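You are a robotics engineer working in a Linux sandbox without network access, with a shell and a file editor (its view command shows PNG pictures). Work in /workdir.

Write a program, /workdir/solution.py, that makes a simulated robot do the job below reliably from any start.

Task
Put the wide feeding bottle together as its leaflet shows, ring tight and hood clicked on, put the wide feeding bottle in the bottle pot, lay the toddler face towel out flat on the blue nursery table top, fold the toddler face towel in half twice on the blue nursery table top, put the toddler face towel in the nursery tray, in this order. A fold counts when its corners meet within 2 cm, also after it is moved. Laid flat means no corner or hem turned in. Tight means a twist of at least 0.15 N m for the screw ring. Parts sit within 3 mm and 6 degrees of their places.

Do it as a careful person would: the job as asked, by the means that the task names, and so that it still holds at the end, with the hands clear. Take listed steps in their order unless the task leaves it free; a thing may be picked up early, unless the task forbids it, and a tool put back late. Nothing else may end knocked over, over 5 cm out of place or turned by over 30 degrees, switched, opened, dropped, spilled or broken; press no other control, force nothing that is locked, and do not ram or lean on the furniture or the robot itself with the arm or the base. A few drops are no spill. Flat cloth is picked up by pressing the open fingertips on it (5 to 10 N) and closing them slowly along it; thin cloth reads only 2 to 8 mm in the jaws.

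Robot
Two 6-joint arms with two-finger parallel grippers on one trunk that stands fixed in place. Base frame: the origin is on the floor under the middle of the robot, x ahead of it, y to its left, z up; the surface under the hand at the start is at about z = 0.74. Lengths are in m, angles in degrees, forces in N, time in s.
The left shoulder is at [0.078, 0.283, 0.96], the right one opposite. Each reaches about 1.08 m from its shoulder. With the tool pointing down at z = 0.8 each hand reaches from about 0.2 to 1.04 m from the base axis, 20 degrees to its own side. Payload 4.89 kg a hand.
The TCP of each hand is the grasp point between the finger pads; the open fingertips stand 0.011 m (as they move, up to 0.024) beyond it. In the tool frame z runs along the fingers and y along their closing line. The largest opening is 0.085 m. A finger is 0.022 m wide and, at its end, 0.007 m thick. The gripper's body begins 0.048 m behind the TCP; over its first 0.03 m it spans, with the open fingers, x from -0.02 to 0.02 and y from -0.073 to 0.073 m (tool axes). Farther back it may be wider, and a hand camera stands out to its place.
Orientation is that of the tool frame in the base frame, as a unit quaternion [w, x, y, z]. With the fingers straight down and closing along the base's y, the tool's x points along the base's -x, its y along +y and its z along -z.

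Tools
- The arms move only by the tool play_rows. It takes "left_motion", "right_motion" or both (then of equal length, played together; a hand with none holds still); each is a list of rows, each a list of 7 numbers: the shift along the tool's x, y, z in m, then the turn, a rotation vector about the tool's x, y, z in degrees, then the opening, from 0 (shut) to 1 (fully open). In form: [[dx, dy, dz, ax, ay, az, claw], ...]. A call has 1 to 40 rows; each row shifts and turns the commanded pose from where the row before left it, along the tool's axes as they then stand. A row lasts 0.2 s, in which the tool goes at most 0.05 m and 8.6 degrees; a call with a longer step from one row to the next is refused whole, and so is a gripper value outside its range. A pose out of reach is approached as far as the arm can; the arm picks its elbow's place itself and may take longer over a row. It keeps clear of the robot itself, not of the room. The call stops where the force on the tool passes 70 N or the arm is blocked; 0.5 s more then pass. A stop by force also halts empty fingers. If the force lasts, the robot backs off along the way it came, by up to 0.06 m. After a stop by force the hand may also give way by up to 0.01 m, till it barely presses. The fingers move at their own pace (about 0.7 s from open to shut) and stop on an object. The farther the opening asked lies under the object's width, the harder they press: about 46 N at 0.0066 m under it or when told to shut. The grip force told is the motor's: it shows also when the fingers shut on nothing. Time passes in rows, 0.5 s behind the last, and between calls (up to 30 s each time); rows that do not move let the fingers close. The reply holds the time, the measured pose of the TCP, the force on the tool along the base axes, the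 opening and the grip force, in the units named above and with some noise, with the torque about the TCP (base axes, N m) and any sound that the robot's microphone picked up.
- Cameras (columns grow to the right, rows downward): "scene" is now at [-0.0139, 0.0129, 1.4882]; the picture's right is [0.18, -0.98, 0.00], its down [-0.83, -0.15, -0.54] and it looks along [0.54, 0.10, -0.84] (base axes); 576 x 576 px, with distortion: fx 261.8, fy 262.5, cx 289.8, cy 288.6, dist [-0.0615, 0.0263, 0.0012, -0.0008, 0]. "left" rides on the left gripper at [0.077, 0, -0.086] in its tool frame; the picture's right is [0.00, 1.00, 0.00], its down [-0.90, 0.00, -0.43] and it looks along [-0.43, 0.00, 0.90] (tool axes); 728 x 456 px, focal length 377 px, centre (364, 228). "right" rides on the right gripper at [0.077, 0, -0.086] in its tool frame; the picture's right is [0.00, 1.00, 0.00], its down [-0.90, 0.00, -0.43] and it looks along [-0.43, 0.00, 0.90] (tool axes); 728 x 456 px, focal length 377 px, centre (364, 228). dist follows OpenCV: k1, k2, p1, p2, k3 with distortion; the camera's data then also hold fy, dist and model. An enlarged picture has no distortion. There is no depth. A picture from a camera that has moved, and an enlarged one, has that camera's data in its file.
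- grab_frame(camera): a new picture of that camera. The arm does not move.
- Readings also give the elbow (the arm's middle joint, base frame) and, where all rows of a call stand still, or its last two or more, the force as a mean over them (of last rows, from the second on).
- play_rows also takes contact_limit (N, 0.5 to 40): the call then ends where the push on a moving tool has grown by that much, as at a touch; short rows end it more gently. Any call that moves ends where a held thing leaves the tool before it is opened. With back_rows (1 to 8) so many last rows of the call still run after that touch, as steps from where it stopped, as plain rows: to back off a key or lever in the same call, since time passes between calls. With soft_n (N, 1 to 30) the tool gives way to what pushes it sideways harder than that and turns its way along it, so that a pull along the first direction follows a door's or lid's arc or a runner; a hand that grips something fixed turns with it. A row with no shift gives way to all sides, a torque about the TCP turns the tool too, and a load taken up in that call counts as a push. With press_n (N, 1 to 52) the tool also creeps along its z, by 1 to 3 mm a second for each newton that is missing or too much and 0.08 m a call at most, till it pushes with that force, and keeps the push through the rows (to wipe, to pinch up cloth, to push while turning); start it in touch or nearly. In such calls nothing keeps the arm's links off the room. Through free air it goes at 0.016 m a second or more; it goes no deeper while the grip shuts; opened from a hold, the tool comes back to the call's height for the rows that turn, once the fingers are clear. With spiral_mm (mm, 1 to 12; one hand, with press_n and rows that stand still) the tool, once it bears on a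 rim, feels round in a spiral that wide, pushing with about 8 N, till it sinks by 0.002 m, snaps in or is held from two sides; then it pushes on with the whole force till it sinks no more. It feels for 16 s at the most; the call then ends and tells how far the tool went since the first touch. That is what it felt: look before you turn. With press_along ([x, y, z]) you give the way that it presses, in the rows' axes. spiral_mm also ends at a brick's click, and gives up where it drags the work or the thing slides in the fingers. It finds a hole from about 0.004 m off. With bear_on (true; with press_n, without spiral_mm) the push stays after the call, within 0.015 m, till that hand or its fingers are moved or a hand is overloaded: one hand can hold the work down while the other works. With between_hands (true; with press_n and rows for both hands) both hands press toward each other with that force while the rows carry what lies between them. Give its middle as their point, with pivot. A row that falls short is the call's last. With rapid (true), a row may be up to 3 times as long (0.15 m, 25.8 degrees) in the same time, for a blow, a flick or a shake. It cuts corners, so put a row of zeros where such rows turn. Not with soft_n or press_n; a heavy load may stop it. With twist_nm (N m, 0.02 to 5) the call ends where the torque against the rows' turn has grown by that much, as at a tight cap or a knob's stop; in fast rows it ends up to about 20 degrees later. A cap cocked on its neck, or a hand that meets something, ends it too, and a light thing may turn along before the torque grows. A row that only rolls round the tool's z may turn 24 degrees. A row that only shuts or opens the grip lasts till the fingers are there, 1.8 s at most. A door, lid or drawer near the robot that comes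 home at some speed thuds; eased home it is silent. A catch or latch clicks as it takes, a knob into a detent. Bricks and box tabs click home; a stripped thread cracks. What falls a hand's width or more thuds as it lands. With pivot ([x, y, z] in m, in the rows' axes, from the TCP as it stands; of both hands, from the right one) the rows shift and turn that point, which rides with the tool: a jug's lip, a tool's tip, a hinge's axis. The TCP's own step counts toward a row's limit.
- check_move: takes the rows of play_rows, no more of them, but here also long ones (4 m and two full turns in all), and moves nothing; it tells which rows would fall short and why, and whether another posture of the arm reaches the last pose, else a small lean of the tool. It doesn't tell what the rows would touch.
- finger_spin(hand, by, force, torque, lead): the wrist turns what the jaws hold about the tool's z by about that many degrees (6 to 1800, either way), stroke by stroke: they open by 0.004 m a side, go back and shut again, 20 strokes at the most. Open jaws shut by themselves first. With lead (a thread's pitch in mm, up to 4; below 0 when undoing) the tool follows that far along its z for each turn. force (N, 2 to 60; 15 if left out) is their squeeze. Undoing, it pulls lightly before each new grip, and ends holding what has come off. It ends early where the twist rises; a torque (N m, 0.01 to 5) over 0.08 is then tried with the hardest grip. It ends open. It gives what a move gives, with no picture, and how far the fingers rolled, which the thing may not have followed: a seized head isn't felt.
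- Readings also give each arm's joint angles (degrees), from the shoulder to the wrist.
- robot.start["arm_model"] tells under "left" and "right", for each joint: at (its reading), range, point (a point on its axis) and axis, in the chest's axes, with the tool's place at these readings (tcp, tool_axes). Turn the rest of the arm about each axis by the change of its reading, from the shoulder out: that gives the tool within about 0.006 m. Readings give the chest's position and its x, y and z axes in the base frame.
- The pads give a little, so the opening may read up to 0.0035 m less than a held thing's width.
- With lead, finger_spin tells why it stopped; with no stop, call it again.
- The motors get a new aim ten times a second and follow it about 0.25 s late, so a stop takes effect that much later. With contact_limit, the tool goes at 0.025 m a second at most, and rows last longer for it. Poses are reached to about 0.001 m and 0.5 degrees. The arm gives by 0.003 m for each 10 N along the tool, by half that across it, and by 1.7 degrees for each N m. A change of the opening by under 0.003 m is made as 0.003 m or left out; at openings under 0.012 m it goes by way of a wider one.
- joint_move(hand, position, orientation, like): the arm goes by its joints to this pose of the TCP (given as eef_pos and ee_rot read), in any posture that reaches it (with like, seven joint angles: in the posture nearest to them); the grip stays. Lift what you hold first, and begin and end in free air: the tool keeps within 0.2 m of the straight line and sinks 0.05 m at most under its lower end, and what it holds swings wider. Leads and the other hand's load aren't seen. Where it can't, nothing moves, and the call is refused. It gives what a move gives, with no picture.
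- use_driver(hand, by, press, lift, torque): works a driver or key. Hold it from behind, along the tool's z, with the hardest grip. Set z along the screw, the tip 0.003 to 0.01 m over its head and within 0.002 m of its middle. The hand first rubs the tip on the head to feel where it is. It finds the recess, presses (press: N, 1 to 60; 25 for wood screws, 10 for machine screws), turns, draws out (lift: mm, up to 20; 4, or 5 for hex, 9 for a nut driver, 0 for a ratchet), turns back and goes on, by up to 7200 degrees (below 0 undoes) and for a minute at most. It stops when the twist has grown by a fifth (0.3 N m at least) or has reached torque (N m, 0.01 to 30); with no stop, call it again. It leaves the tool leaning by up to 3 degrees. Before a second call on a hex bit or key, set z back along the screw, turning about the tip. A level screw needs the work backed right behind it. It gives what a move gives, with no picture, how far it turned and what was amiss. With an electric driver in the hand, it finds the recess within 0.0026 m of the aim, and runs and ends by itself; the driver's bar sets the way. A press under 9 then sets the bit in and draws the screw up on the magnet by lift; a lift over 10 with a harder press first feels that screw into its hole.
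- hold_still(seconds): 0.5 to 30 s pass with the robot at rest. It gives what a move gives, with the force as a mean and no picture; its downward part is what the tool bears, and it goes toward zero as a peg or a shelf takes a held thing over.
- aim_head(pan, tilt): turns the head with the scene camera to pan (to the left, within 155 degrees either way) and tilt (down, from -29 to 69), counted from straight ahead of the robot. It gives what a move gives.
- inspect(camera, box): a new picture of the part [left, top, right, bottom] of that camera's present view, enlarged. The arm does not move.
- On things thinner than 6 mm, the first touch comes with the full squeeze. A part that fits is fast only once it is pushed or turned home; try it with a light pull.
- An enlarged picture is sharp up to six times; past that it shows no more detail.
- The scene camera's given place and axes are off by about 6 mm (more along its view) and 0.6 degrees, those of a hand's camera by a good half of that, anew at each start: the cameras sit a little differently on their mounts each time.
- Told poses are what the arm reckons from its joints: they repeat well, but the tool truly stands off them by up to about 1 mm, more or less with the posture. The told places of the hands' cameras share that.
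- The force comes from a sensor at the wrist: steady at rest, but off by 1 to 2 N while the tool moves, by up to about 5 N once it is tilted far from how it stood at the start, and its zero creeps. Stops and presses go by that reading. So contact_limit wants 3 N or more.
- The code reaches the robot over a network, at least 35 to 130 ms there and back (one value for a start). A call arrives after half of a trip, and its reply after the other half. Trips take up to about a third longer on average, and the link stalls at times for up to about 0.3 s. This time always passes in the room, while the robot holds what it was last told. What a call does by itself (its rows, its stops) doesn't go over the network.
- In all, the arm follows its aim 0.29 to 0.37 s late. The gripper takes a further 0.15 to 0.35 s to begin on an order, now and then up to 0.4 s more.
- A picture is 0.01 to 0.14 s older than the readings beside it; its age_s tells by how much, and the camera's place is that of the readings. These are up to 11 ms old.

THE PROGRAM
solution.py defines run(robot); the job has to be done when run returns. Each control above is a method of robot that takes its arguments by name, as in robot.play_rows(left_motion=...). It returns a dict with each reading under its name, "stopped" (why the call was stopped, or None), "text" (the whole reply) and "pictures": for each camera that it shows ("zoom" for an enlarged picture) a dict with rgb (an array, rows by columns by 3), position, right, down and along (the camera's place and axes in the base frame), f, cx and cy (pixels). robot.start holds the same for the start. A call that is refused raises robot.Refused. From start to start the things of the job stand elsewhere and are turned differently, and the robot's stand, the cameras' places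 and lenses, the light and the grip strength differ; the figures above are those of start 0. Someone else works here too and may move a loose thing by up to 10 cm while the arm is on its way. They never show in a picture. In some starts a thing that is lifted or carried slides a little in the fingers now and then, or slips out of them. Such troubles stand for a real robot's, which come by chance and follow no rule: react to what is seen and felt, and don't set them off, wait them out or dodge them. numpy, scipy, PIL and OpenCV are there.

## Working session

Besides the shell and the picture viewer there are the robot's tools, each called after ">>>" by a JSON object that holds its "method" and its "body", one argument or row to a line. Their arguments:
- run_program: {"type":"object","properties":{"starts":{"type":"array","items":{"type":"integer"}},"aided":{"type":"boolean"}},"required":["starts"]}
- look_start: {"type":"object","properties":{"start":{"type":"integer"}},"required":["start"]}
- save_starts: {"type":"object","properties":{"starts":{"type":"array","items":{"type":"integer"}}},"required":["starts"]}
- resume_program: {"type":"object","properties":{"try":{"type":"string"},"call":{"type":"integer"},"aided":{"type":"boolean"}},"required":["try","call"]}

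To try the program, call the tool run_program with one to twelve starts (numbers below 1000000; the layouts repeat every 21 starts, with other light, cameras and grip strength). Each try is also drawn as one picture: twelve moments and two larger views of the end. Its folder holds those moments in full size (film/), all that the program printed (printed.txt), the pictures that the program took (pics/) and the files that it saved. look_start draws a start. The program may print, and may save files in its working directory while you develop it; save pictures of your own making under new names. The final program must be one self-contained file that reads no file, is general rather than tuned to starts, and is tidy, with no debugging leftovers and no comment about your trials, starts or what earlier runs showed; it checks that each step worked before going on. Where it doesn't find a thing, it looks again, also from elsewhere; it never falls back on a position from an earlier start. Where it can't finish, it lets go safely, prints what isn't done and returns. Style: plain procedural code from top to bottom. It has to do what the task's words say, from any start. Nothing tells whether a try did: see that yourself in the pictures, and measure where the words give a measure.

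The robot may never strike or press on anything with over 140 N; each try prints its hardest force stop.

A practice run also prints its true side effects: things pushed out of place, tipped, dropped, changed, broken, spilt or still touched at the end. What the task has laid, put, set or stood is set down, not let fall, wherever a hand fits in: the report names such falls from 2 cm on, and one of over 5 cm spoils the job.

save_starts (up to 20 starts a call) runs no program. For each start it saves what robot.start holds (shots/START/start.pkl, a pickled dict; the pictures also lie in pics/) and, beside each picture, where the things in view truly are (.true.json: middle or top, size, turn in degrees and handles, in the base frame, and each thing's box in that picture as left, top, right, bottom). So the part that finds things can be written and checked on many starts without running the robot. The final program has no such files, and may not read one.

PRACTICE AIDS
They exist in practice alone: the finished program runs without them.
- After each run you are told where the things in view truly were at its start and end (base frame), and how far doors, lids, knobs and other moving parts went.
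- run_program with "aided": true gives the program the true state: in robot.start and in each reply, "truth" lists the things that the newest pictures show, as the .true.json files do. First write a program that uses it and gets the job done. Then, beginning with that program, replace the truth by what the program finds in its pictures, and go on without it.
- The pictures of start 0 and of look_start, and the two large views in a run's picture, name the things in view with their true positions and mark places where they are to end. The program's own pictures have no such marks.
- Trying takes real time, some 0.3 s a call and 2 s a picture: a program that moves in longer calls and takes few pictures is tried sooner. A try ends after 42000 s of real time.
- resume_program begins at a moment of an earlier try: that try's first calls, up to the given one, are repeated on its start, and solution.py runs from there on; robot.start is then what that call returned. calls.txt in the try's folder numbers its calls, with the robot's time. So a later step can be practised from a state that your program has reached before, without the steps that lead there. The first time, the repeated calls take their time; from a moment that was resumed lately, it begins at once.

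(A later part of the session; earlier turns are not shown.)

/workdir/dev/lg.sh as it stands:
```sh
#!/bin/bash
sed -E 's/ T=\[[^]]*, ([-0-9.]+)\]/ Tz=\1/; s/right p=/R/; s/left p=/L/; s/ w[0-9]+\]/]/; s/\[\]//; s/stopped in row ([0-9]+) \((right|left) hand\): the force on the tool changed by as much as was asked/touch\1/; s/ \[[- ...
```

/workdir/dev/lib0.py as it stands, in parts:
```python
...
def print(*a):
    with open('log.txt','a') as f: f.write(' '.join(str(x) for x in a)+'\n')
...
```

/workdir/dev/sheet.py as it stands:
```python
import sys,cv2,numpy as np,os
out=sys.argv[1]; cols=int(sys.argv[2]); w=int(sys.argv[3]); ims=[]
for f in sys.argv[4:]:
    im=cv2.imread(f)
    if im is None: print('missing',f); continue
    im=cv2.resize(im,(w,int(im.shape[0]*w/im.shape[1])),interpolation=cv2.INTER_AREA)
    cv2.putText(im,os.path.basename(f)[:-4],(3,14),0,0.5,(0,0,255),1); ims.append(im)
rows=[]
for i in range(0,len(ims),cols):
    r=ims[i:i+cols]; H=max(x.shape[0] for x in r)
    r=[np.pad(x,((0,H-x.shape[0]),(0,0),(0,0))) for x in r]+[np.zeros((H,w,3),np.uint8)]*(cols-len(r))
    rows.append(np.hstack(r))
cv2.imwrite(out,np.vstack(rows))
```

View /workdir/start0/pics/000_scene.png

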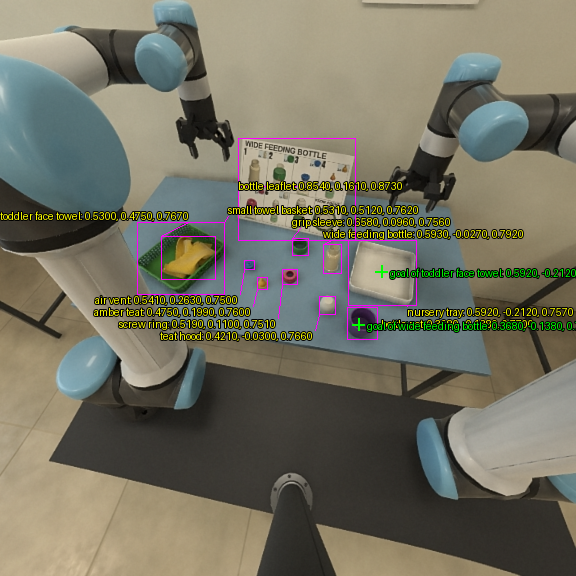

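```bash
cd /workdir; ls runs; ls runs/007_start0 runs/007_start8; cat runs/007_start0/printed.txt | head -30; cat shots/0/pics/000_scene.true.json | head -c 3500
```

```text
003_start0
004_start0
005_start0
005_start12
005_start6
006_start0
007_start0
007_start12
007_start13
007_start15
007_start16
007_start2
007_start3
007_start6
007_start8
runs/007_start0:
back.pkl
back.png
cal0.pkl
cal0.png
cal1.pkl
cal1.png
cal2.pkl
cal2.png
calls.txt
centred.pkl
centred.png
film
film.png
holder_view.pkl
holder_view.png
lifted.pkl
lifted.png
log.txt
more.pkl
more.png
pics
printed.txt
ring_above.pkl
ring_above.png
ring_down.pkl
ring_down.png
ring_held.pkl
ring_held.png
ring_over.pkl
ring_over.png
ring_turned.pkl
ring_turned.png
sleeve_above.pkl
sleeve_above.png
sleeve_down.pkl
sleeve_down.png
sleeve_held.pkl
sleeve_held.png
sleeve_on.pkl
sleeve_on.png
sleeve_over.pkl
sleeve_over.png
sleeve_relaxed.pkl
sleeve_relaxed.png
solution.py
spun.pkl
spun.png
teat_above.pkl
teat_above.png
teat_held.pkl
teat_held.png
teat_on.pkl
teat_on.png
teat_over.pkl
teat_over.png
two_hands.pkl
two_hands.png
two_hands_zoom.pkl
two_hands_zoom.png
vent_above.pkl
vent_above.png
vent_held.pkl
vent_held.png
vent_on.pkl
vent_on.png
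vent_over.pkl
vent_over.png

runs/007_start8:
basket.pkl
basket.png
calls.txt
end.pkl
end.png
film
film.png
hang0.pkl
hang0.png
hang1.pkl
hang1.png
hang2.pkl
hang2.png
laid0.pkl
laid0.png
laid1.pkl
laid1.png
laid2.pkl
laid2.png
log.txt
pics
pinch0.pkl
pinch0.png
pinch1.pkl
pinch1.png
pinch2.pkl
pinch2.png
printed.txt
solution.py
{"time_s": 0.0, "things": [{"name": "wide feeding bottle", "centre": [0.593, -0.027, 0.792], "size": [0.056, 0.056, 0.105], "yaw": 84.0, "tilt": 0, "foot_top_z": [0.74, 0.845], "box": [323, 244, 341, 273]}, {"name": "grip sleeve", "centre": [0.658, 0.096, 0.756], "size": [0.059, 0.059, 0.032], "yaw": 127.0, "tilt": 0, "foot_top_z": [0.74, 0.772], "box": [292, 238, 308, 255]}, {"name": "air vent", "centre": [0.541, 0.263, 0.75], "size": [0.036, 0.036, 0.021], "yaw": -76.0, "tilt": 0, "foot_top_z": [0.74, 0.761], "box": [244, 260, 254, 269]}, {"name": "amber teat", "centre": [0.475, 0.199, 0.76], "size": [0.036, 0.036, 0.04], "yaw": 114.0, "tilt": 0, "foot_top_z": [0.74, 0.779], "box": [257, 277, 267, 289]}, {"name": "screw ring", "centre": [0.519, 0.11, 0.751], "size": [0.051, 0.051, 0.022], "yaw": -159.0, "tilt": 0, "foot_top_z": [0.74, 0.762], "box": [282, 269, 297, 284]}, {"name": "teat hood", "centre": [0.421, -0.03, 0.766], "size": [0.051, 0.051, 0.052], "yaw": 76.0, "tilt": 0, "foot_top_z": [0.74, 0.791], "box": [319, 296, 335, 314]}, {"name": "bottle pot", "top": [0.368, -0.138, 0.744], "size": [0.053, 0.053], "yaw": -108.0}, {"name": "toddler face towel", "centre": [0.53, 0.475, 0.767], "corners": [[0.611, 0.541, 0.774], [0.464, 0.573, 0.747], [0.459, 0.437, 0.769], [0.62, 0.433, 0.747]], "top_z": 0.803, "own_corners": [[0.61, 0.503, 0.776], [0.62, 0.433, 0.747], [0.601, 0.451, 0.76], [0.464, 0.573, 0.747]], "lies_open": 0.26, "box": [161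, 236, 215, 279]}, {"name": "blue nursery table top", "top": [0.655, 0.15, 0.74], "size": [1.34, 0.73], "yaw": -90.0}, {"name": "nursery tray", "top": [0.592, -0.212, 0.744], "size": [0.204, 0.214], "yaw": -98.0}, {"name": "nursery tray", "centre": [0.592, -0.212, 0.757], "size": [0.21, 0.22, 0.035], "yaw": -98.0, "tilt": 0, "foot_top_z": [0.74, 0.775], "box": [348, 240, 416, 305]}, {"name": "bottle pot", "centre": [0.368, -0.138, 0.77], "size": [0.08, 0.08, 0.06], "yaw": -108.0, "tilt": 0, "foot_top_z": [0.74, 0.8], "box": [347, 307, 377, 339]}, {"name": "bottle leaflet", "centre": [0.854, 0.161, 0.873], "size": [0.42, 0.193, 0.265], "yaw": -97.0, "tilt": 0, "foot_top_z": [0.74, 1.005], "box": [238, 138, 355, 240]}, {"name": "small towel basket", "centre": [0.531, 0.512, 0.762], "size": [0.22, 0.25, 0.045], "yaw": -113.0, "tilt": 0, "foot_top_z": [0.74, 0.785], "box": [137, 222, 224, 294]}]}
```

```bash
cd /workdir; python3 dev/sheet.py /tmp/a.png 3 600 runs/007_start0/{sleeve_above,sleeve_held,sleeve_over,teat_above,teat_held,teat_on,ring_above,ring_held,ring_over}.png; dev/lg.sh runs/007_start0/log.txt | head -70
```

```text
wall 18:35:53
start 0
[2.1]  L[0.4488,0.5497,1.0797] yaw=-0.0 F=[-0.4,-0.4,0.3] Tz=0.0 op=0.0852 gf=0.1   
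[2.1]  R[0.592,-0.0263,0.9501] yaw=-0.1 F=[0.5,-0.3,0.6] Tz=0.0 op=0.0852 gf=0.1   
[5.1]  R[0.5926,-0.0266,0.8897] yaw=70.2 F=[-0.4,0.8,0.5] Tz=0.0 op=0.0852 gf=0.0   
[7.4]  R[0.593,-0.0265,0.8899] yaw=-69.9 F=[0.0,0.3,0.8] Tz=-0.01 op=0.0852 gf=0.0   
[11.0]  R[0.6572,0.0969,0.8399] yaw=0.1 F=[0.2,0.3,1.5] Tz=0.01 op=0.0804 gf=0.0   
[12.7]  R[0.6565,0.0971,0.7799] yaw=0.0 F=[0.1,0.5,0.3] Tz=0.01 op=0.0804 gf=0.1   
[14.5] grip R[0.6563,0.097,0.78] yaw=0.0 F=[0.3,0.0,1.5] Tz=0.02 op=0.0508 gf=1.8
[16.9]  R[0.5919,-0.0274,0.8994] yaw=-0.0 F=[0.5,0.8,0.8] Tz=-0.02 op=0.0504 gf=0.0   
TRUE sleeve_over [('bottle',[0.592,-0.029,0.792],0,84.0)]
[18.7]  R[0.5922,-0.0264,0.8679] yaw=0.0 F=[0.4,0.5,0.9] Tz=0.01 op=0.05 gf=0.1   
[20.3] grip R[0.5921,-0.0265,0.8678] yaw=0.0 F=[0.1,0.8,1.0] Tz=0.01 op=0.054 gf=0.1
TRUE sleeve_relaxed [('bottle',[0.592,-0.029,0.792],0,84.0)]
[23.1]  R[0.5925,-0.0268,0.8358] yaw=0.0 F=[1.0,0.2,-0.2] Tz=0.0 op=0.0544 gf=0.1  STOP ['touch9']
TRUE sleeve_down [('bottle',[0.592,-0.028,0.792],0,84.0)]
[24.9] grip R[0.5923,-0.0269,0.8361] yaw=0.0 F=[-0.2,-0.1,0.0] Tz=-0.01 op=0.07 gf=0.1
[26.1]  R[0.5925,-0.0269,0.8997] yaw=0.0 F=[-0.2,0.2,-0.2] Tz=-0.01 op=0.0704 gf=0.0   
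TRUE sleeve_on [('bottle',[0.592,-0.028,0.792],0,84.0)]
[29.2]  R[0.54,0.2627,0.8328] yaw=0.0 F=[0.6,1.1,0.9] Tz=0.0 op=0.06 gf=0.1   
[31.0]  R[0.5398,0.2629,0.7718] yaw=0.0 F=[0.6,0.3,-0.3] Tz=0.01 op=0.0604 gf=0.1   
[33.3] grip R[0.5398,0.2628,0.772] yaw=0.0 F=[0.6,0.1,0.0] Tz=0.01 op=0.0356 gf=26.2
[36.4]  R[0.5922,-0.0289,0.895] yaw=-0.0 F=[0.5,0.4,0.5] Tz=-0.01 op=0.0356 gf=26.0   
TRUE vent_over [('bottle',[0.592,-0.028,0.792],0,84.0),('r vent',[0.594,-0.028,0.873],0,-76.0)]
[40.0]  R[0.5922,-0.0282,0.8668] yaw=0.0 F=[0.3,0.4,1.8] Tz=0.01 op=0.0356 gf=26.2  STOP ['touch13']
[41.4] grip R[0.5922,-0.0282,0.8668] yaw=0.0 F=[0.3,0.4,1.3] Tz=0.01 op=0.0552 gf=0.2
[42.4]  R[0.592,-0.0286,0.8998] yaw=0.0 F=[0.4,0.1,-0.5] Tz=-0.01 op=0.0552 gf=0.0   
TRUE vent_on [('bottle',[0.594,-0.028,0.792],0,83.0),('r vent',[0.594,-0.028,0.843],0,-76.0)]
[45.3]  R[0.4741,0.1987,0.8279] yaw=0.0 F=[0.9,0.9,0.7] Tz=0.0 op=0.0604 gf=0.2   
[47.1]  R[0.4742,0.1983,0.7671] yaw=0.0 F=[0.8,0.3,0.9] Tz=0.0 op=0.0604 gf=0.1   
[49.4] grip R[0.4742,0.1983,0.7673] yaw=0.0 F=[1.1,0.3,1.1] Tz=0.0 op=0.0216 gf=5.4
[52.5]  R[0.5941,-0.0287,0.9] yaw=0.1 F=[0.6,0.5,0.3] Tz=0.0 op=0.0216 gf=4.4   
TRUE teat_over [('bottle',[0.594,-0.028,0.792],0,83.0),('r vent',[0.594,-0.028,0.843],0,-76.0),('r teat',[0.595,-0.028,0.892],0,113.0)]
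[55.5]  R[0.5933,-0.0285,0.88] yaw=0.0 F=[0.7,0.0,-0.1] Tz=0.01 op=0.0252 gf=18.4  STOP ['touch10']
[57.1] grip R[0.5933,-0.0285,0.8801] yaw=0.0 F=[0.6,0.1,0.4] Tz=0.0 op=0.0556 gf=0.0
[58.1]  R[0.5945,-0.0279,0.9207] yaw=-0.0 F=[0.0,0.1,-1.0] Tz=0.0 op=0.0556 gf=0.0   
TRUE teat_on [('bottle',[0.594,-0.028,0.792],0,83.0),('r vent',[0.594,-0.028,0.843],0,-76.0),('r teat',[0.594,-0.028,0.87],0,112.0)]
[59.9]  R[0.5943,-0.028,0.8518] yaw=0.0 F=[-0.2,0.0,0.7] Tz=0.0 op=0.0556 gf=0.1   
[61.7] grip R[0.5943,-0.028,0.8517] yaw=-0.0 F=[0.5,0.2,0.9] Tz=0.0 op=0.0356 gf=17.4
[63.3] grip R[0.5943,-0.028,0.8517] yaw=-0.0 F=[0.2,0.0,0.8] Tz=0.0 op=0.0548 gf=0.0
[64.9]  R[0.5943,-0.028,0.8522] yaw=90.3 F=[0.0,0.4,0.5] Tz=0.0 op=0.0548 gf=0.2   
[66.6] grip R[0.5944,-0.0281,0.8523] yaw=90.3 F=[0.0,0.5,0.5] Tz=0.0 op=0.0356 gf=17.3
[68.4] grip R[0.5943,-0.0275,0.8523] yaw=90.3 F=[0.5,0.3,0.4] Tz=0.0 op=0.0548 gf=0.1
[70.4]  R[0.5945,-0.0276,0.9204] yaw=0.1 F=[-0.5,0.4,-0.4] Tz=-0.01 op=0.0548 gf=0.1   
TRUE centred [('bottle',[0.594,-0.027,0.792],0,83.0),('r vent',[0.594,-0.027,0.843],0,-76.0),('r teat',[0.594,-0.027,0.87],0,111.0)]
[73.2]  R[0.5191,0.1102,0.8209] yaw=0.2 F=[0.4,0.8,0.8] Tz=-0.01 op=0.07 gf=0.0   
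[74.9]  R[0.5189,0.1101,0.7615] yaw=0.2 F=[0.5,-0.3,0.2] Tz=0.0 op=0.07 gf=0.0   
[77.2] grip R[0.5188,0.1101,0.7615] yaw=0.2 F=[0.4,-0.5,0.5] Tz=0.0 op=0.0488 gf=45.4
[80.0]  R[0.5942,-0.0281,0.9249] yaw=0.2 F=[0.1,1.1,0.6] Tz=-0.02 op=0.0488 gf=45.5   
TRUE ring_over [('bottle',[0.594,-0.027,0.792],0,83.0),('r vent',[0.594,-0.027,0.843],0,-76.0),('r teat',[0.594,-0.027,0.87],0,111.0),('w ring',[0.595,-0.028,0.915],0,-165.0)]
[83.3]  R[0.5942,-0.0276,0.8799] yaw=149.9 F=[0.1,0.5,0.9] Tz=0.0 op=0.0488 gf=45.3   
[84.8]  R[0.5944,-0.0274,0.8738] yaw=149.9 F=[0.4,0.7,0.8] Tz=0.0 op=0.0488 gf=45.3  STOP ['touch4']
TRUE ring_down [('bottle',[0.594,-0.027,0.792],0,83.0),('r vent',[0.594,-0.026,0.843],0,-77.0),('r teat',[0.594,-0.026,0.869],0,111.0),('w ring',[0.593,-0.026,0.864],0,-15.0)]
[88.8] roll 270 {'press_n': 10} R[0.5943,-0.0274,0.8725] yaw=-119.7 F=[-0.4,-0.1,9.4] Tz=0.05 op=0.0488 gf=45.7   
TRUE ring_turned [('bottle',[0.594,-0.027,0.793],0,73.0),('r vent',[0.594,-0.027,0.844],1,18.0),('r teat',[0.593,-0.026,0.87],2,-155.0),('w ring',[0.593,-0.028,0.863],2,75.0)]
[90.3]  R[0.5944,-0.0281,0.8962] yaw=-119.9 F=[0.2,0.5,0.0] Tz=-0.01 op=0.0488 gf=46.1   
TRUE lifted [('bottle',[0.594,-0.028,0.792],0,73.0),('r vent',[0.594,-0.027,0.843],0,18.0),('r teat',[0.593,-0.027,0.87],0,-156.0),('w ring',[0.593,-0.029,0.886],2,75.0)]
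[95.6]  L[0.5305,0.0167,0.9912] yaw=-75.1 F=[-1.0,1.1,2.6] Tz=0.03 op=0.0852 gf=0.1   
[95.6]  R[0.5499,-0.05,1.0543] yaw=-100.4 F=[0.8,0.6,0.4] Tz=-0.01 op=0.0488 gf=45.0   
[97.5]  L[0.5488,-0.0503,0.9793] yaw=-75.1 F=[-0.4,0.6,2.7] Tz=-0.05 op=0.0852 gf=0.1   
[99.3] grip L[0.5485,-0.0502,0.9795] yaw=-75.1 F=[-1.0,1.3,2.5] Tz=0.01 op=0.0 gf=37.0
[99.3]  R[0.5497,-0.0498,1.0544] yaw=-100.4 F=[0.6,0.5,0.3] Tz=-0.01 op=0.0488 gf=45.4
[120.2] spin R[0.5494,-0.0498,1.0516] yaw=49.7 F=[0.7,0.7,0.1] Tz=-0.01 op=0.0 gf=35.2 [0.49,0.84,0.16] STOP ['fingers rolled: 30.0','strokes: 1','stopped: the grip shut on nothing']
[120.2]  L[0.5485,-0.0502,0.9794] yaw=-75.2 F=[-0.9,0.8,2.8] Tz=0.01 op=0.0 gf=35.1 [-0.63,0.89,2.59] STOP ['fingers rolled: 30.0','strokes: 1','stopped: the grip shut on nothing']
TRUE spun [('bottle',[0.594,-0.028,0.792],0,73.0),('r teat',[0.593,-0.027,0.87],0,-156.0),('w ring',[0.551,-0.056,1.003],14,65.0)]
[121.5] grip R[0.5494,-0.0498,1.0516] yaw=49.7 F=[0.7,0.8,0.5] Tz=-0.01 op=0.0 gf=34.9
[121.5]  L[0.5485,-0.0502,0.9794] yaw=-75.2 F=[-0.5,0.8,2.5] Tz=-0.05 op=0.0 gf=35.9
[122.6] roll 2 {} R[0.5494,-0.0498,1.0516] yaw=47.5 F=[0.8,0.1,0.4] Tz=-0.01 op=0.0 gf=35.5   
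[122.6]  L[0.5485,-0.0502,0.9794] yaw=-75.2 F=[-0.6,0.7,2.5] Tz=-0.02 op=0.0 gf=35.3   
[123.6] roll 2 {} R[0.5494,-0.0498,1.0516] yaw=45.6 F=[-0.1,0.5,0.8] Tz=-0.01 op=0.0 gf=35.1   
```

View /tmp/a.png

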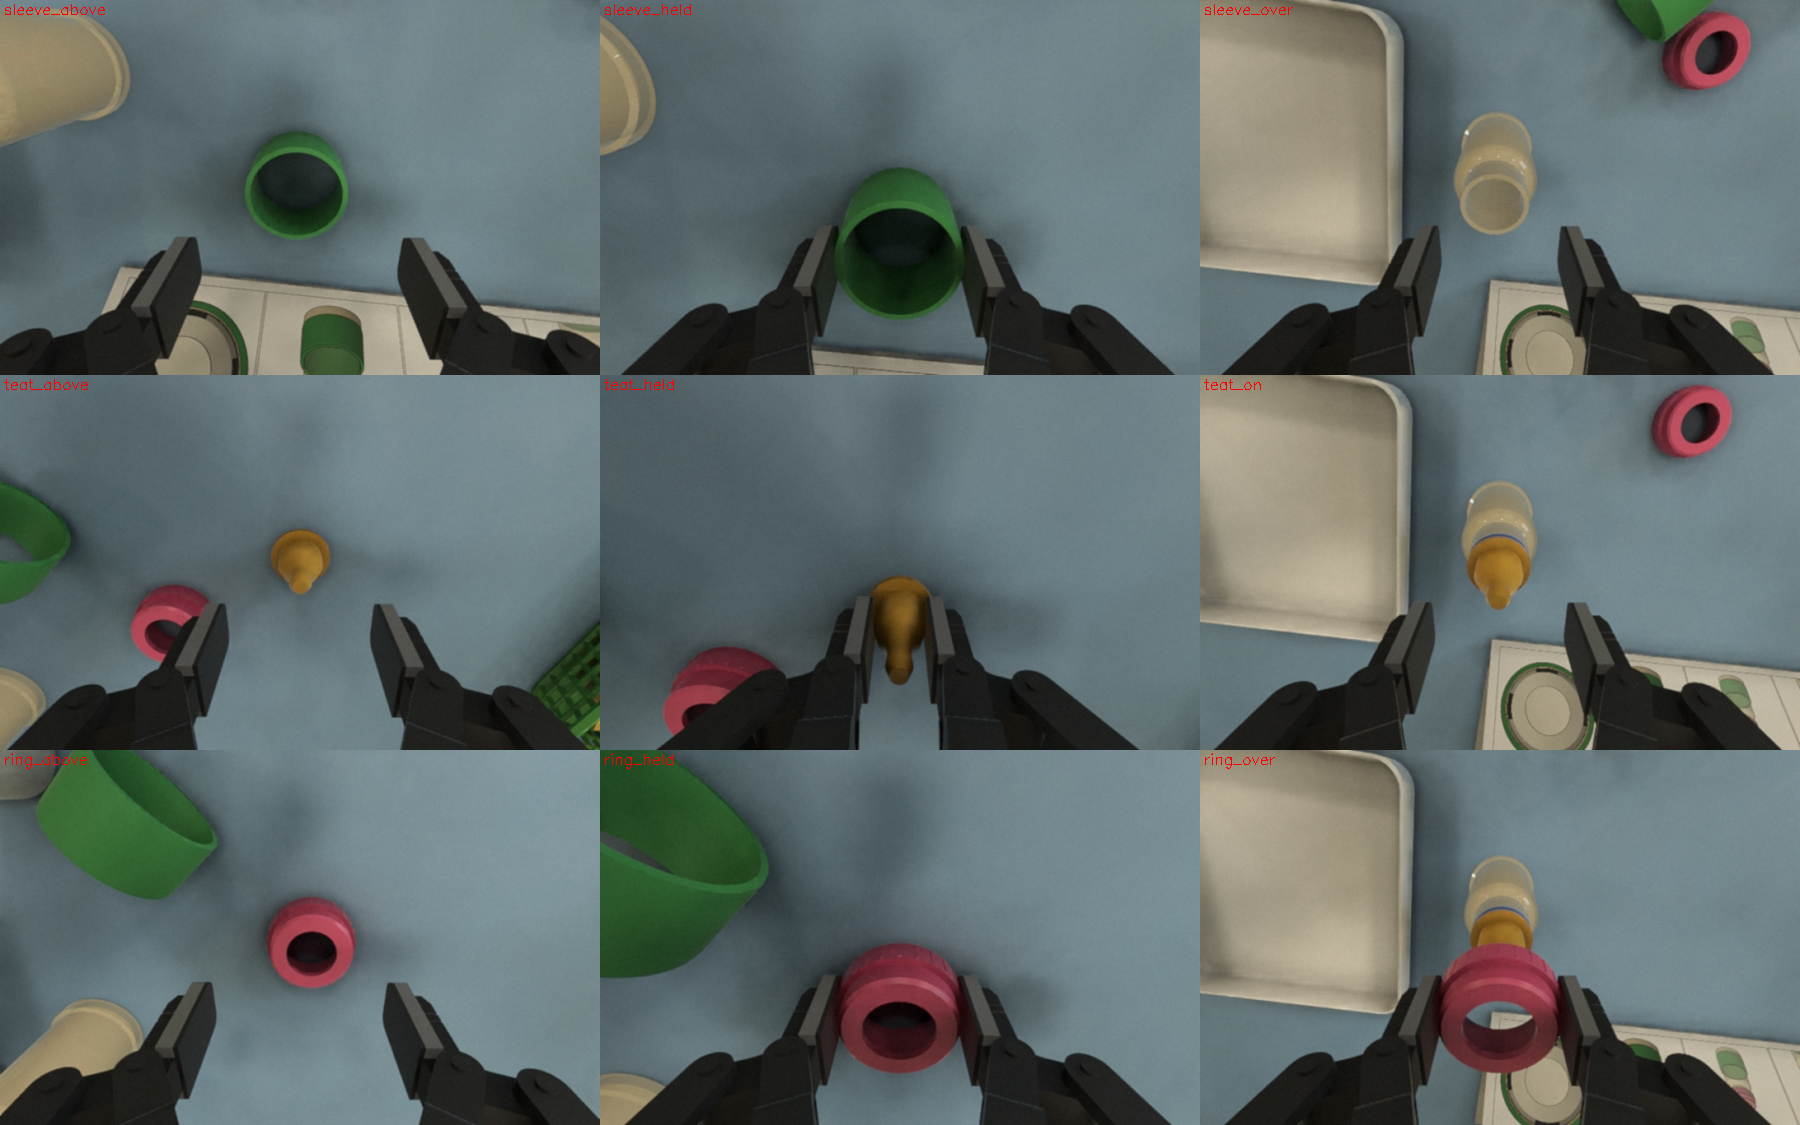

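```bash
cd /workdir; python3 dev/sheet.py /tmp/a.png 4 480 runs/007_start{8,13,16,2,15}/{basket,laid0,laid1,laid2}.png
cat > /tmp/lay.py <<'E'
import json,numpy as np,cv2
ims=[]
for s in range(21):
    im=np.full((300,450,3),255,np.uint8)
    def P(x,y): return (int(225-(y-0.05)*300),int(290-(x-0.2)*300))
    T={}
    for f in('scene','left','right'):
        for t in json.load(open(f'shots/{s}/pics/000_{f}.true.json'))['things']: T[t['name']+('c' if 'centre' in t else 't')]=t
    for n,t in T.items():
        c=t.get('centre',t.get('top'))
        if 'towel' in n and 'basket' not in n:
            for q in t['own_corners']: cv2.circle(im,P(*q[:2]),2,(0,0,255),-1)
            continue
        if n in('bottle pott','nursery trayt'): continue
        a=np.radians(t['yaw']);u=np.array([np.cos(a),np.sin(a)]);v=np.array([-u[1],u[0]])
        if t['size'][0]<0.09: cv2.circle(im,P(*c[:2]),int(t['size'][0]*150),(200,0,150) if 'pot' in n else (0,150,255) if 'feeding' in n else (150,150,150),-1 if 'pot' in n or 'feeding' in n else 1); continue
        pts=[P(*(np.array(c[:2])+i*u*t['size'][0]/2+j*v*t['size'][1]/2)) for i,j in((1,1),(1,-1),(-1,-1),(-1,1))]
        cv2.polylines(im,[np.array(pts)],True,(0,0,0),1)
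    cv2.putText(im,str(s),(5,20),0,0.6,(0,0,255),2)
    cv2.rectangle(im,(400,5),(400+45,5+3),(0,0,0),-1)
    ims.append(im)
ims+= [ims[0]*0]*3
cv2.imwrite('/tmp/b.png',np.vstack([np.hstack(ims[i:i+4]) for i in range(0,24,4)]))
E
python3 /tmp/lay.py
```

```text
(no output)
```

View /tmp/a.png

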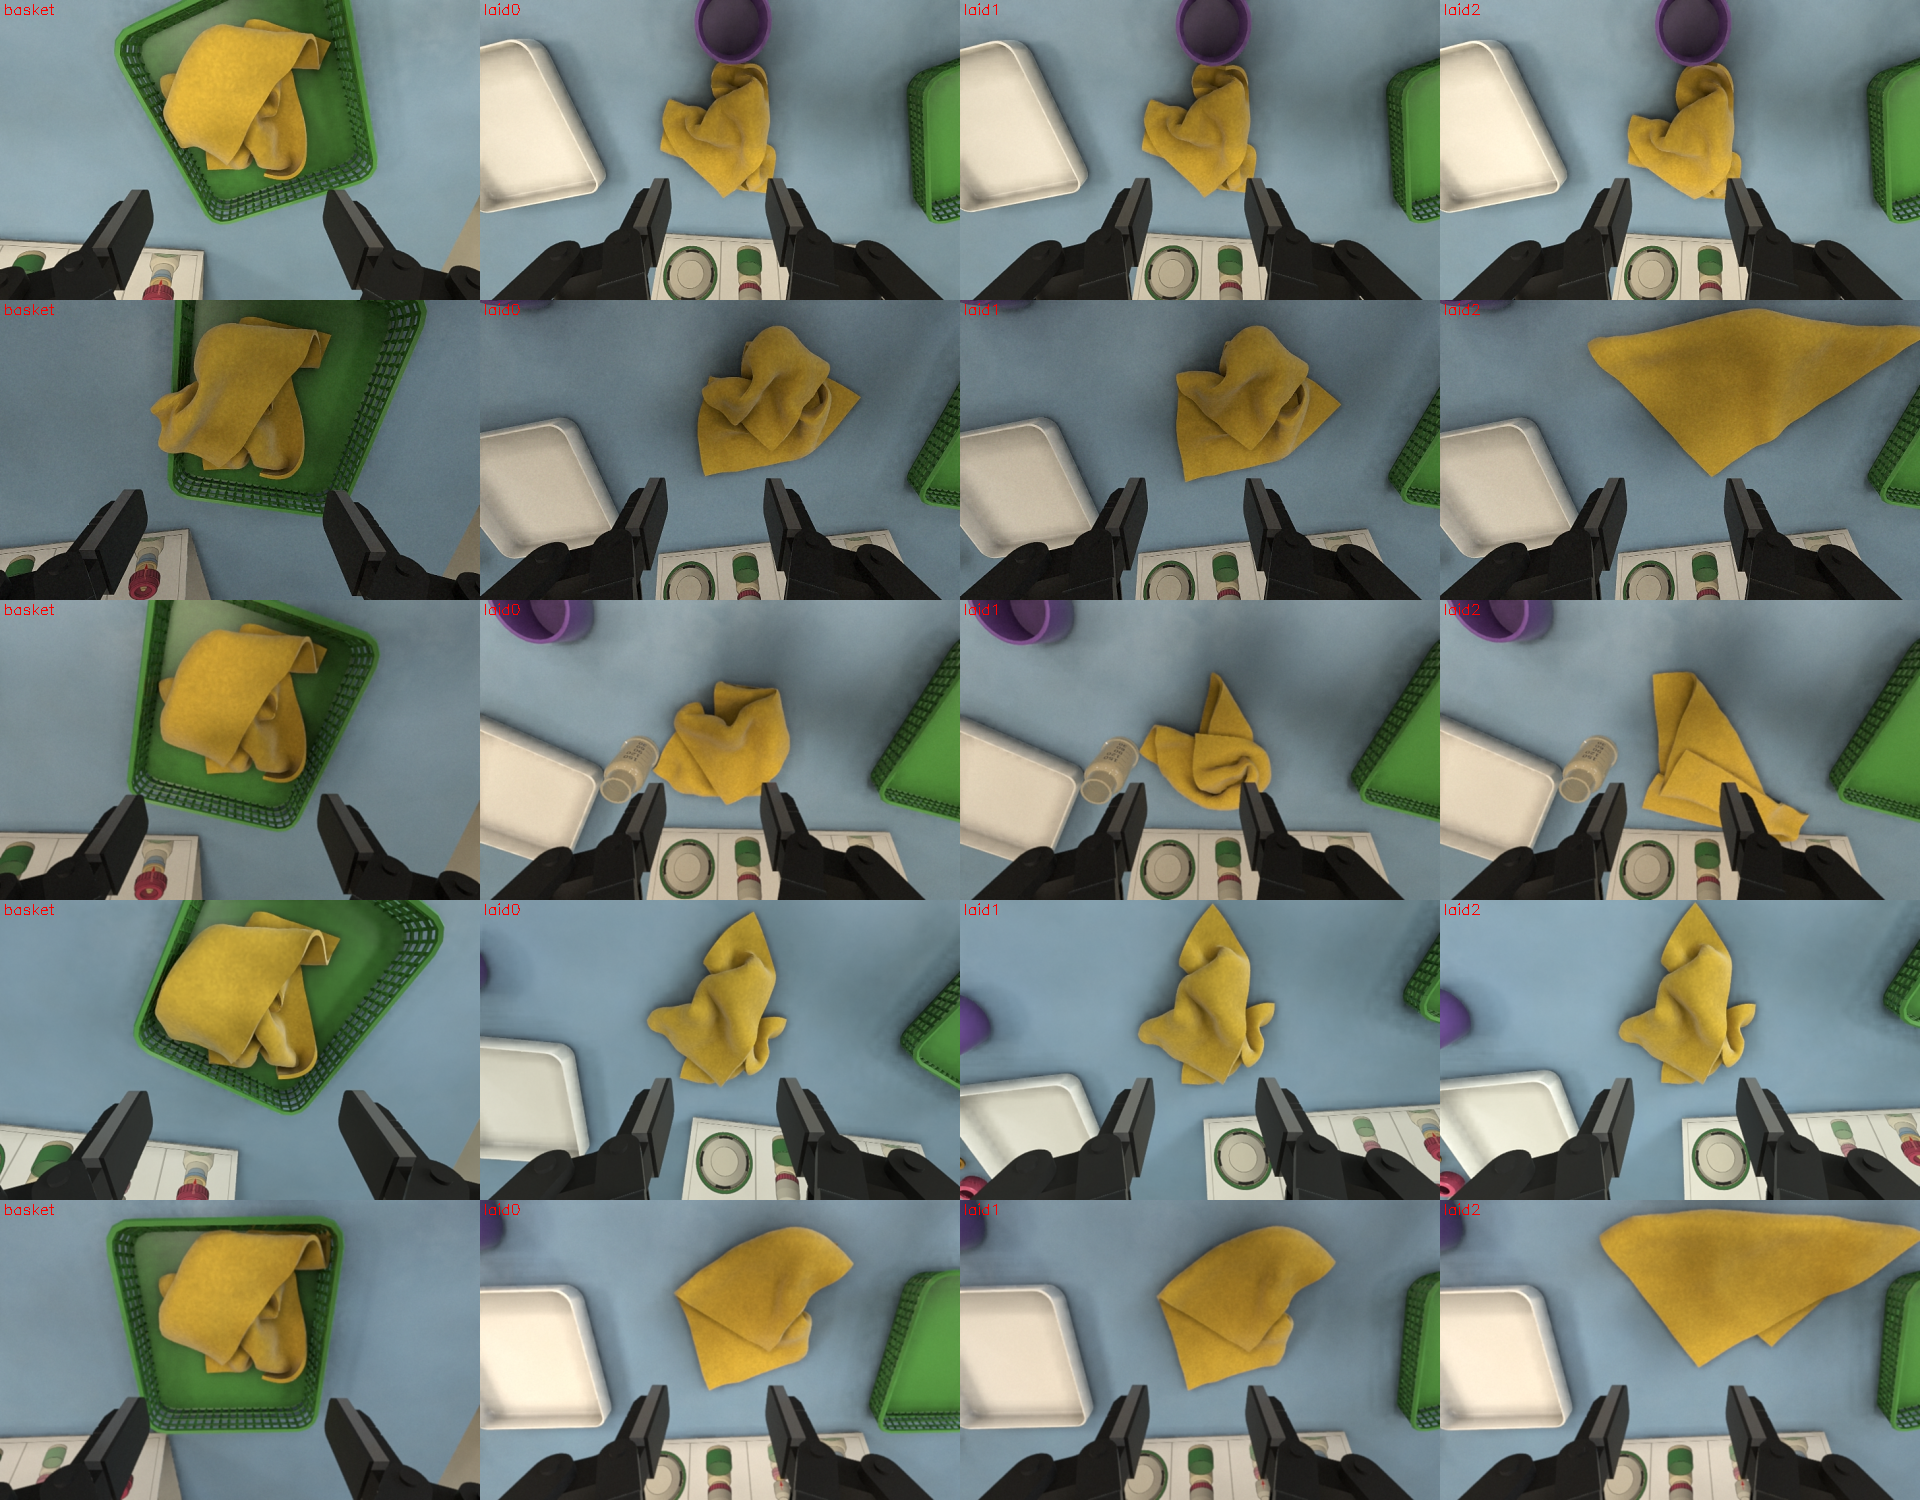

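View /tmp/b.png

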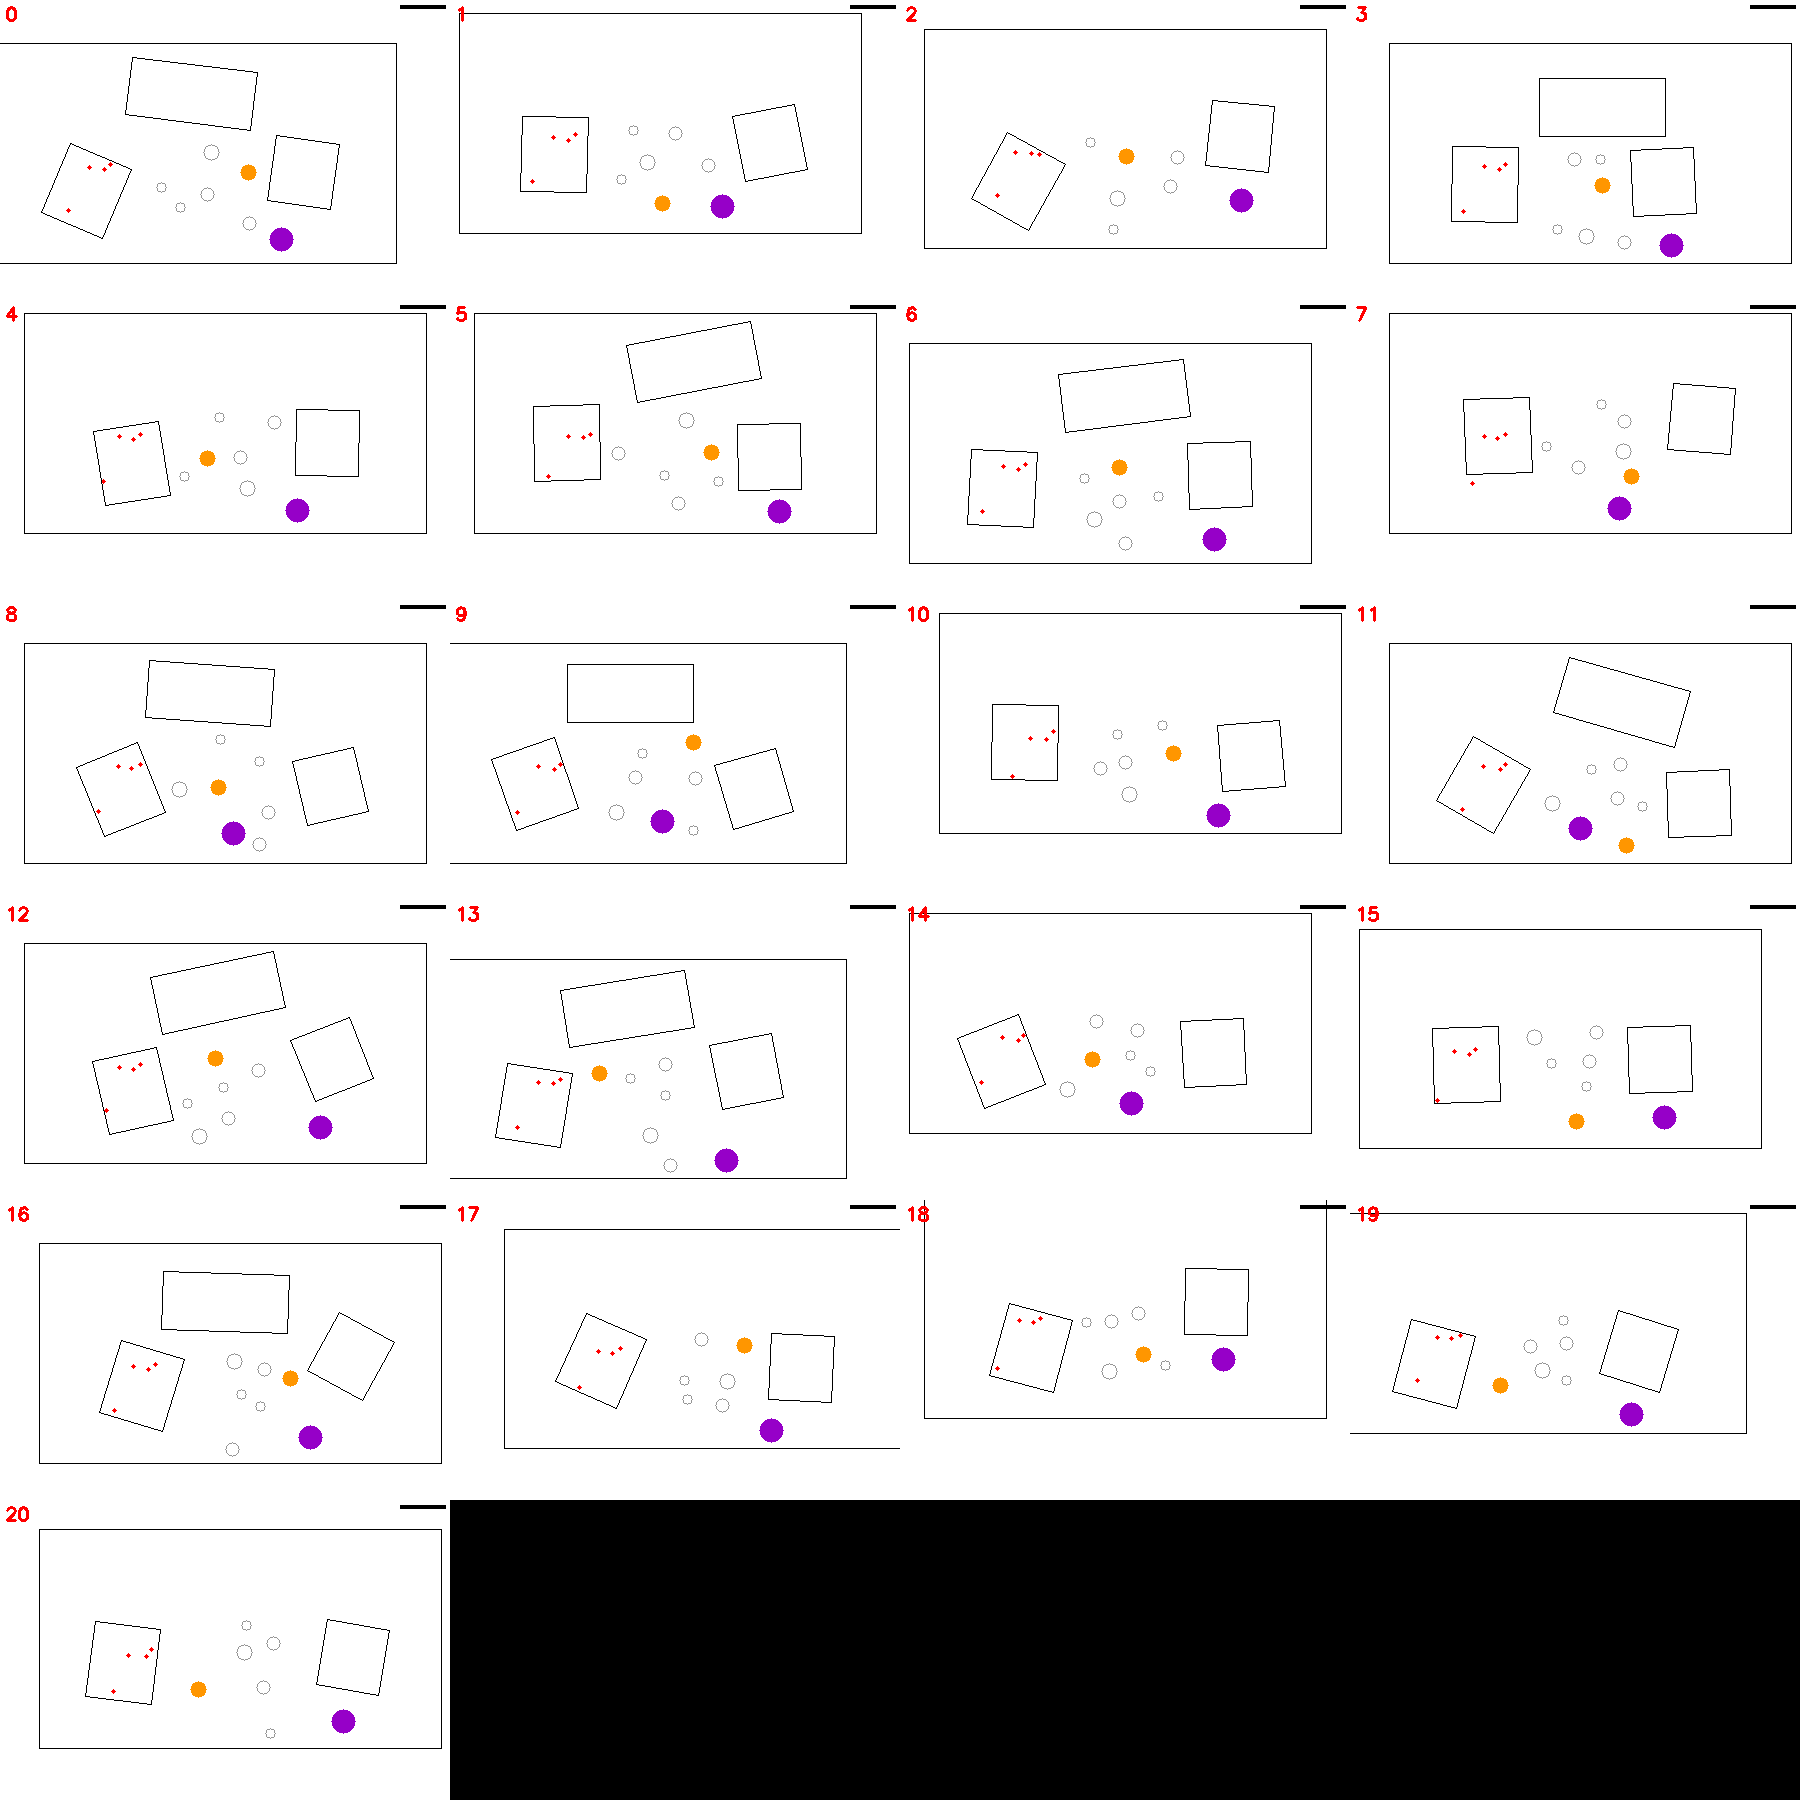

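```bash
cd /workdir; for s in 13 15 2; do echo == $s; grep -B1 -A1 pinched runs/007_start$s/log.txt | dev/lg.sh | cut -c1-170; done; grep TOWEL runs/007_start15/log.txt | cut -c1-220; which gcc g++ cc clang; python3 -c "import numba" ; python3 -c "import mujoco"; python3 -c "import torch"; python3 -c "import sklearn"; python3 -c "import cv2,scipy,numpy;print(cv2.__version__,scipy.__version__,numpy.__version__)"
```

```text
== 13
[67.6]  L[0.4803,0.4787,0.7815] yaw=-0.0 F=[0.7,0.2,1.9] Tz=0.02 op=0.0605 gf=0.2  STOP ['touch12']
[71.1] pinched L[0.4804,0.4783,0.7839] yaw=-0.0 F=[0.2,2.1,5.8] Tz=-0.04 op=0.0088 gf=24.6
TOWEL pinch0 [0.479,0.484,0.762] [[0.57,0.554,0.775],[0.568,0.439,0.754],[0.55,0.462,0.788],[0.407,0.577,0.747]] 0.25 0.805 {}
--
[90.6]  L[0.5418,0.0932,0.7669] yaw=-37.3 F=[-0.6,0.0,3.1] Tz=0.0 op=0.04 gf=0.1  STOP ['touch4']
[93.9] pinched L[0.5424,0.0929,0.7683] yaw=-37.3 F=[-0.6,-1.1,7.3] Tz=0.01 op=0.0 gf=24.4
TOWEL pinch1 [0.442,0.168,0.758] [[0.458,0.293,0.743],[0.567,0.074,0.743],[0.512,0.177,0.761],[0.388,0.172,0.743]] 0.34 0.798 {}
--
[111.7]  L[0.5554,0.0936,0.7672] yaw=-33.9 F=[0.3,0.2,2.0] Tz=0.01 op=0.04 gf=0.6  STOP ['touch5']
[114.6] pinched L[0.5556,0.0931,0.7679] yaw=-33.8 F=[-0.4,-1.6,6.6] Tz=0.03 op=0.0036 gf=40.4
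TOWEL pinch2 [0.446,0.165,0.757] [[0.469,0.295,0.743],[0.571,0.072,0.747],[0.515,0.174,0.761],[0.389,0.172,0.744]] 0.36 0.797 {}
== 15
[65.5]  L[0.5807,0.4225,0.7804] yaw=0.1 F=[0.3,0.3,2.7] Tz=-0.02 op=0.0604 gf=0.7  STOP ['touch12']
[69.9] pinched L[0.5811,0.4219,0.7826] yaw=0.1 F=[0.2,-0.6,6.3] Tz=0.01 op=0.0106 gf=33.0
TOWEL pinch0 [0.583,0.428,0.763] [[0.678,0.512,0.747],[0.666,0.385,0.753],[0.658,0.405,0.771],[0.5,0.51,0.765]] 0.27 0.8 {}
--
[88.5]  L[0.6627,0.0516,0.7664] yaw=-28.1 F=[-0.5,-0.1,2.6] Tz=0.01 op=0.0399 gf=0.3  STOP ['touch5']
[91.8] pinched L[0.6625,0.0514,0.768] yaw=-28.1 F=[1.8,-0.9,7.1] Tz=0.0 op=0.0 gf=22.4
TOWEL pinch1 [0.544,0.115,0.756] [[0.567,0.102,0.744],[0.689,0.036,0.743],[0.615,0.127,0.756],[0.467,0.201,0.745]] 0.34 0.795 {}
--
[110.7]  L[0.6657,0.0457,0.7664] yaw=-29.3 F=[-0.1,0.0,3.1] Tz=0.01 op=0.0399 gf=0.1  STOP ['touch5']
[114.5] pinched L[0.6661,0.0453,0.7674] yaw=-29.3 F=[-0.5,-1.4,7.1] Tz=0.01 op=0.0036 gf=34.2
TOWEL pinch2 [0.546,0.113,0.756] [[0.568,0.101,0.744],[0.692,0.037,0.747],[0.618,0.122,0.758],[0.466,0.201,0.745]] 0.35 0.794 {}
== 2
[67.2]  L[0.579,0.3728,0.778] yaw=-0.0 F=[0.3,1.0,2.7] Tz=-0.01 op=0.0605 gf=1.1  STOP ['touch13']
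[70.8] pinched L[0.5796,0.3724,0.7813] yaw=-0.2 F=[-0.3,0.0,7.0] Tz=-0.05 op=0.0131 gf=33.6
TOWEL pinch0 [0.58,0.378,0.76] [[0.662,0.442,0.791],[0.654,0.336,0.757],[0.658,0.362,0.768],[0.506,0.476,0.747]] 0.27 0.791 {}
--
[87.3]  L[0.4669,0.0342,0.7661] yaw=-13.8 F=[0.4,0.6,2.6] Tz=0.0 op=0.0407 gf=0.9  STOP ['touch4']
[90.9] pinched L[0.4673,0.0336,0.7674] yaw=-13.8 F=[1.4,1.1,7.0] Tz=0.0 op=0.0 gf=27.7
TOWEL pinch1 [0.58,0.005,0.759] [[0.577,0.092,0.743],[0.672,-0.064,0.744],[0.671,0.002,0.771],[0.442,0.04,0.743]] 0.27 0.79 {}
--
[107.1]  L[0.4653,0.0315,0.7663] yaw=-12.9 F=[1.1,0.1,1.8] Tz=-0.01 op=0.0396 gf=0.3  STOP ['touch4']
[111.3] pinched L[0.4653,0.0309,0.7675] yaw=-12.7 F=[1.0,0.2,6.7] Tz=0.01 op=0.0 gf=29.8
TOWEL pinch2 [0.579,0.005,0.758] [[0.577,0.092,0.743],[0.672,-0.064,0.744],[0.671,0.003,0.772],[0.44,0.036,0.744]] 0.27 0.789 {}
TOWEL basket [0.58, 0.422, 0.765] [[0.661, 0.452, 0.775], [0.67, 0.382, 0.749], [0.652, 0.403, 0.756], [0.5, 0.51, 0.766]] 0.27 0.791 {}
TOWEL pinch0 [0.583, 0.428, 0.763] [[0.678, 0.512, 0.747], [0.666, 0.385, 0.753], [0.658, 0.405, 0.771], [0.5, 0.51, 0.765]] 0.27 0.8 {}
TOWEL hang0 [0.564, 0.101, 1.012] [[0.591, 0.156, 0.965], [0.631, 0.061, 0.891], [0.642, 0.088, 1.055], [0.514, 0.169, 0.976]] 0.18 1.089 {}
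TOWEL laid0 [0.542, 0.116, 0.755] [[0.567, 0.103, 0.744], [0.685, 0.039, 0.752], [0.613, 0.128, 0.755], [0.467, 0.201, 0.745]] 0.38 0.796 {}
TOWEL pinch1 [0.544, 0.115, 0.756] [[0.567, 0.102, 0.744], [0.689, 0.036, 0.743], [0.615, 0.127, 0.756], [0.467, 0.201, 0.745]] 0.34 0.795 {}
TOWEL hang1 [0.543, 0.115, 0.755] [[0.567, 0.102, 0.744], [0.688, 0.034, 0.749], [0.615, 0.126, 0.755], [0.467, 0.201, 0.745]] 0.38 0.794 {}
TOWEL laid1 [0.543, 0.115, 0.755] [[0.567, 0.102, 0.744], [0.688, 0.034, 0.749], [0.615, 0.126, 0.755], [0.467, 0.201, 0.745]] 0.38 0.794 {}
TOWEL pinch2 [0.546, 0.113, 0.756] [[0.568, 0.101, 0.744], [0.692, 0.037, 0.747], [0.618, 0.122, 0.758], [0.466, 0.201, 0.745]] 0.35 0.794 {}
TOWEL hang2 [0.456, 0.142, 0.958] [[0.486, 0.182, 0.929], [0.505, 0.137, 1.158], [0.569, 0.176, 0.871], [0.408, 0.091, 0.76]] 0.16 1.161 {}
TOWEL laid2 [0.502, 0.144, 0.75] [[0.611, 0.191, 0.747], [0.46, 0.35, 0.753], [0.647, 0.084, 0.744], [0.491, -0.027, 0.744]] 0.54 0.77 {}
TOWEL end [0.502, 0.144, 0.75] [[0.611, 0.191, 0.747], [0.46, 0.35, 0.753], [0.647, 0.084, 0.744], [0.491, -0.027, 0.744]] 0.54 0.77 {}
4.12.0 1.16.1 2.3.5which: no gcc in (/usr/local/sbin:/usr/local/bin:/usr/sbin:/usr/bin:/sbin:/bin)
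which: no g++ in (/usr/local/sbin:/usr/local/bin:/usr/sbin:/usr/bin:/sbin:/bin)
which: no cc in (/usr/local/sbin:/usr/local/bin:/usr/sbin:/usr/bin:/sbin:/bin)
which: no clang in (/usr/local/sbin:/usr/local/bin:/usr/sbin:/usr/bin:/sbin:/bin)
Traceback (most recent call last):
  File "<string>", line 1, in <module>
    import numba
ModuleNotFoundError: No module named 'numba'
Traceback (most recent call last):
  File "<string>", line 1, in <module>
    import torch
ModuleNotFoundError: No module named 'torch'
Traceback (most recent call last):
  File "<string>", line 1, in <module>
    import sklearn
ModuleNotFoundError: No module named 'sklearn'
```

```bash
cd /workdir; python3 dev/sheet.py /tmp/a.png 4 480 runs/007_start{13,15,2}/{pinch1,pinch2,hang2,end}.png
```

```text
(no output)
```

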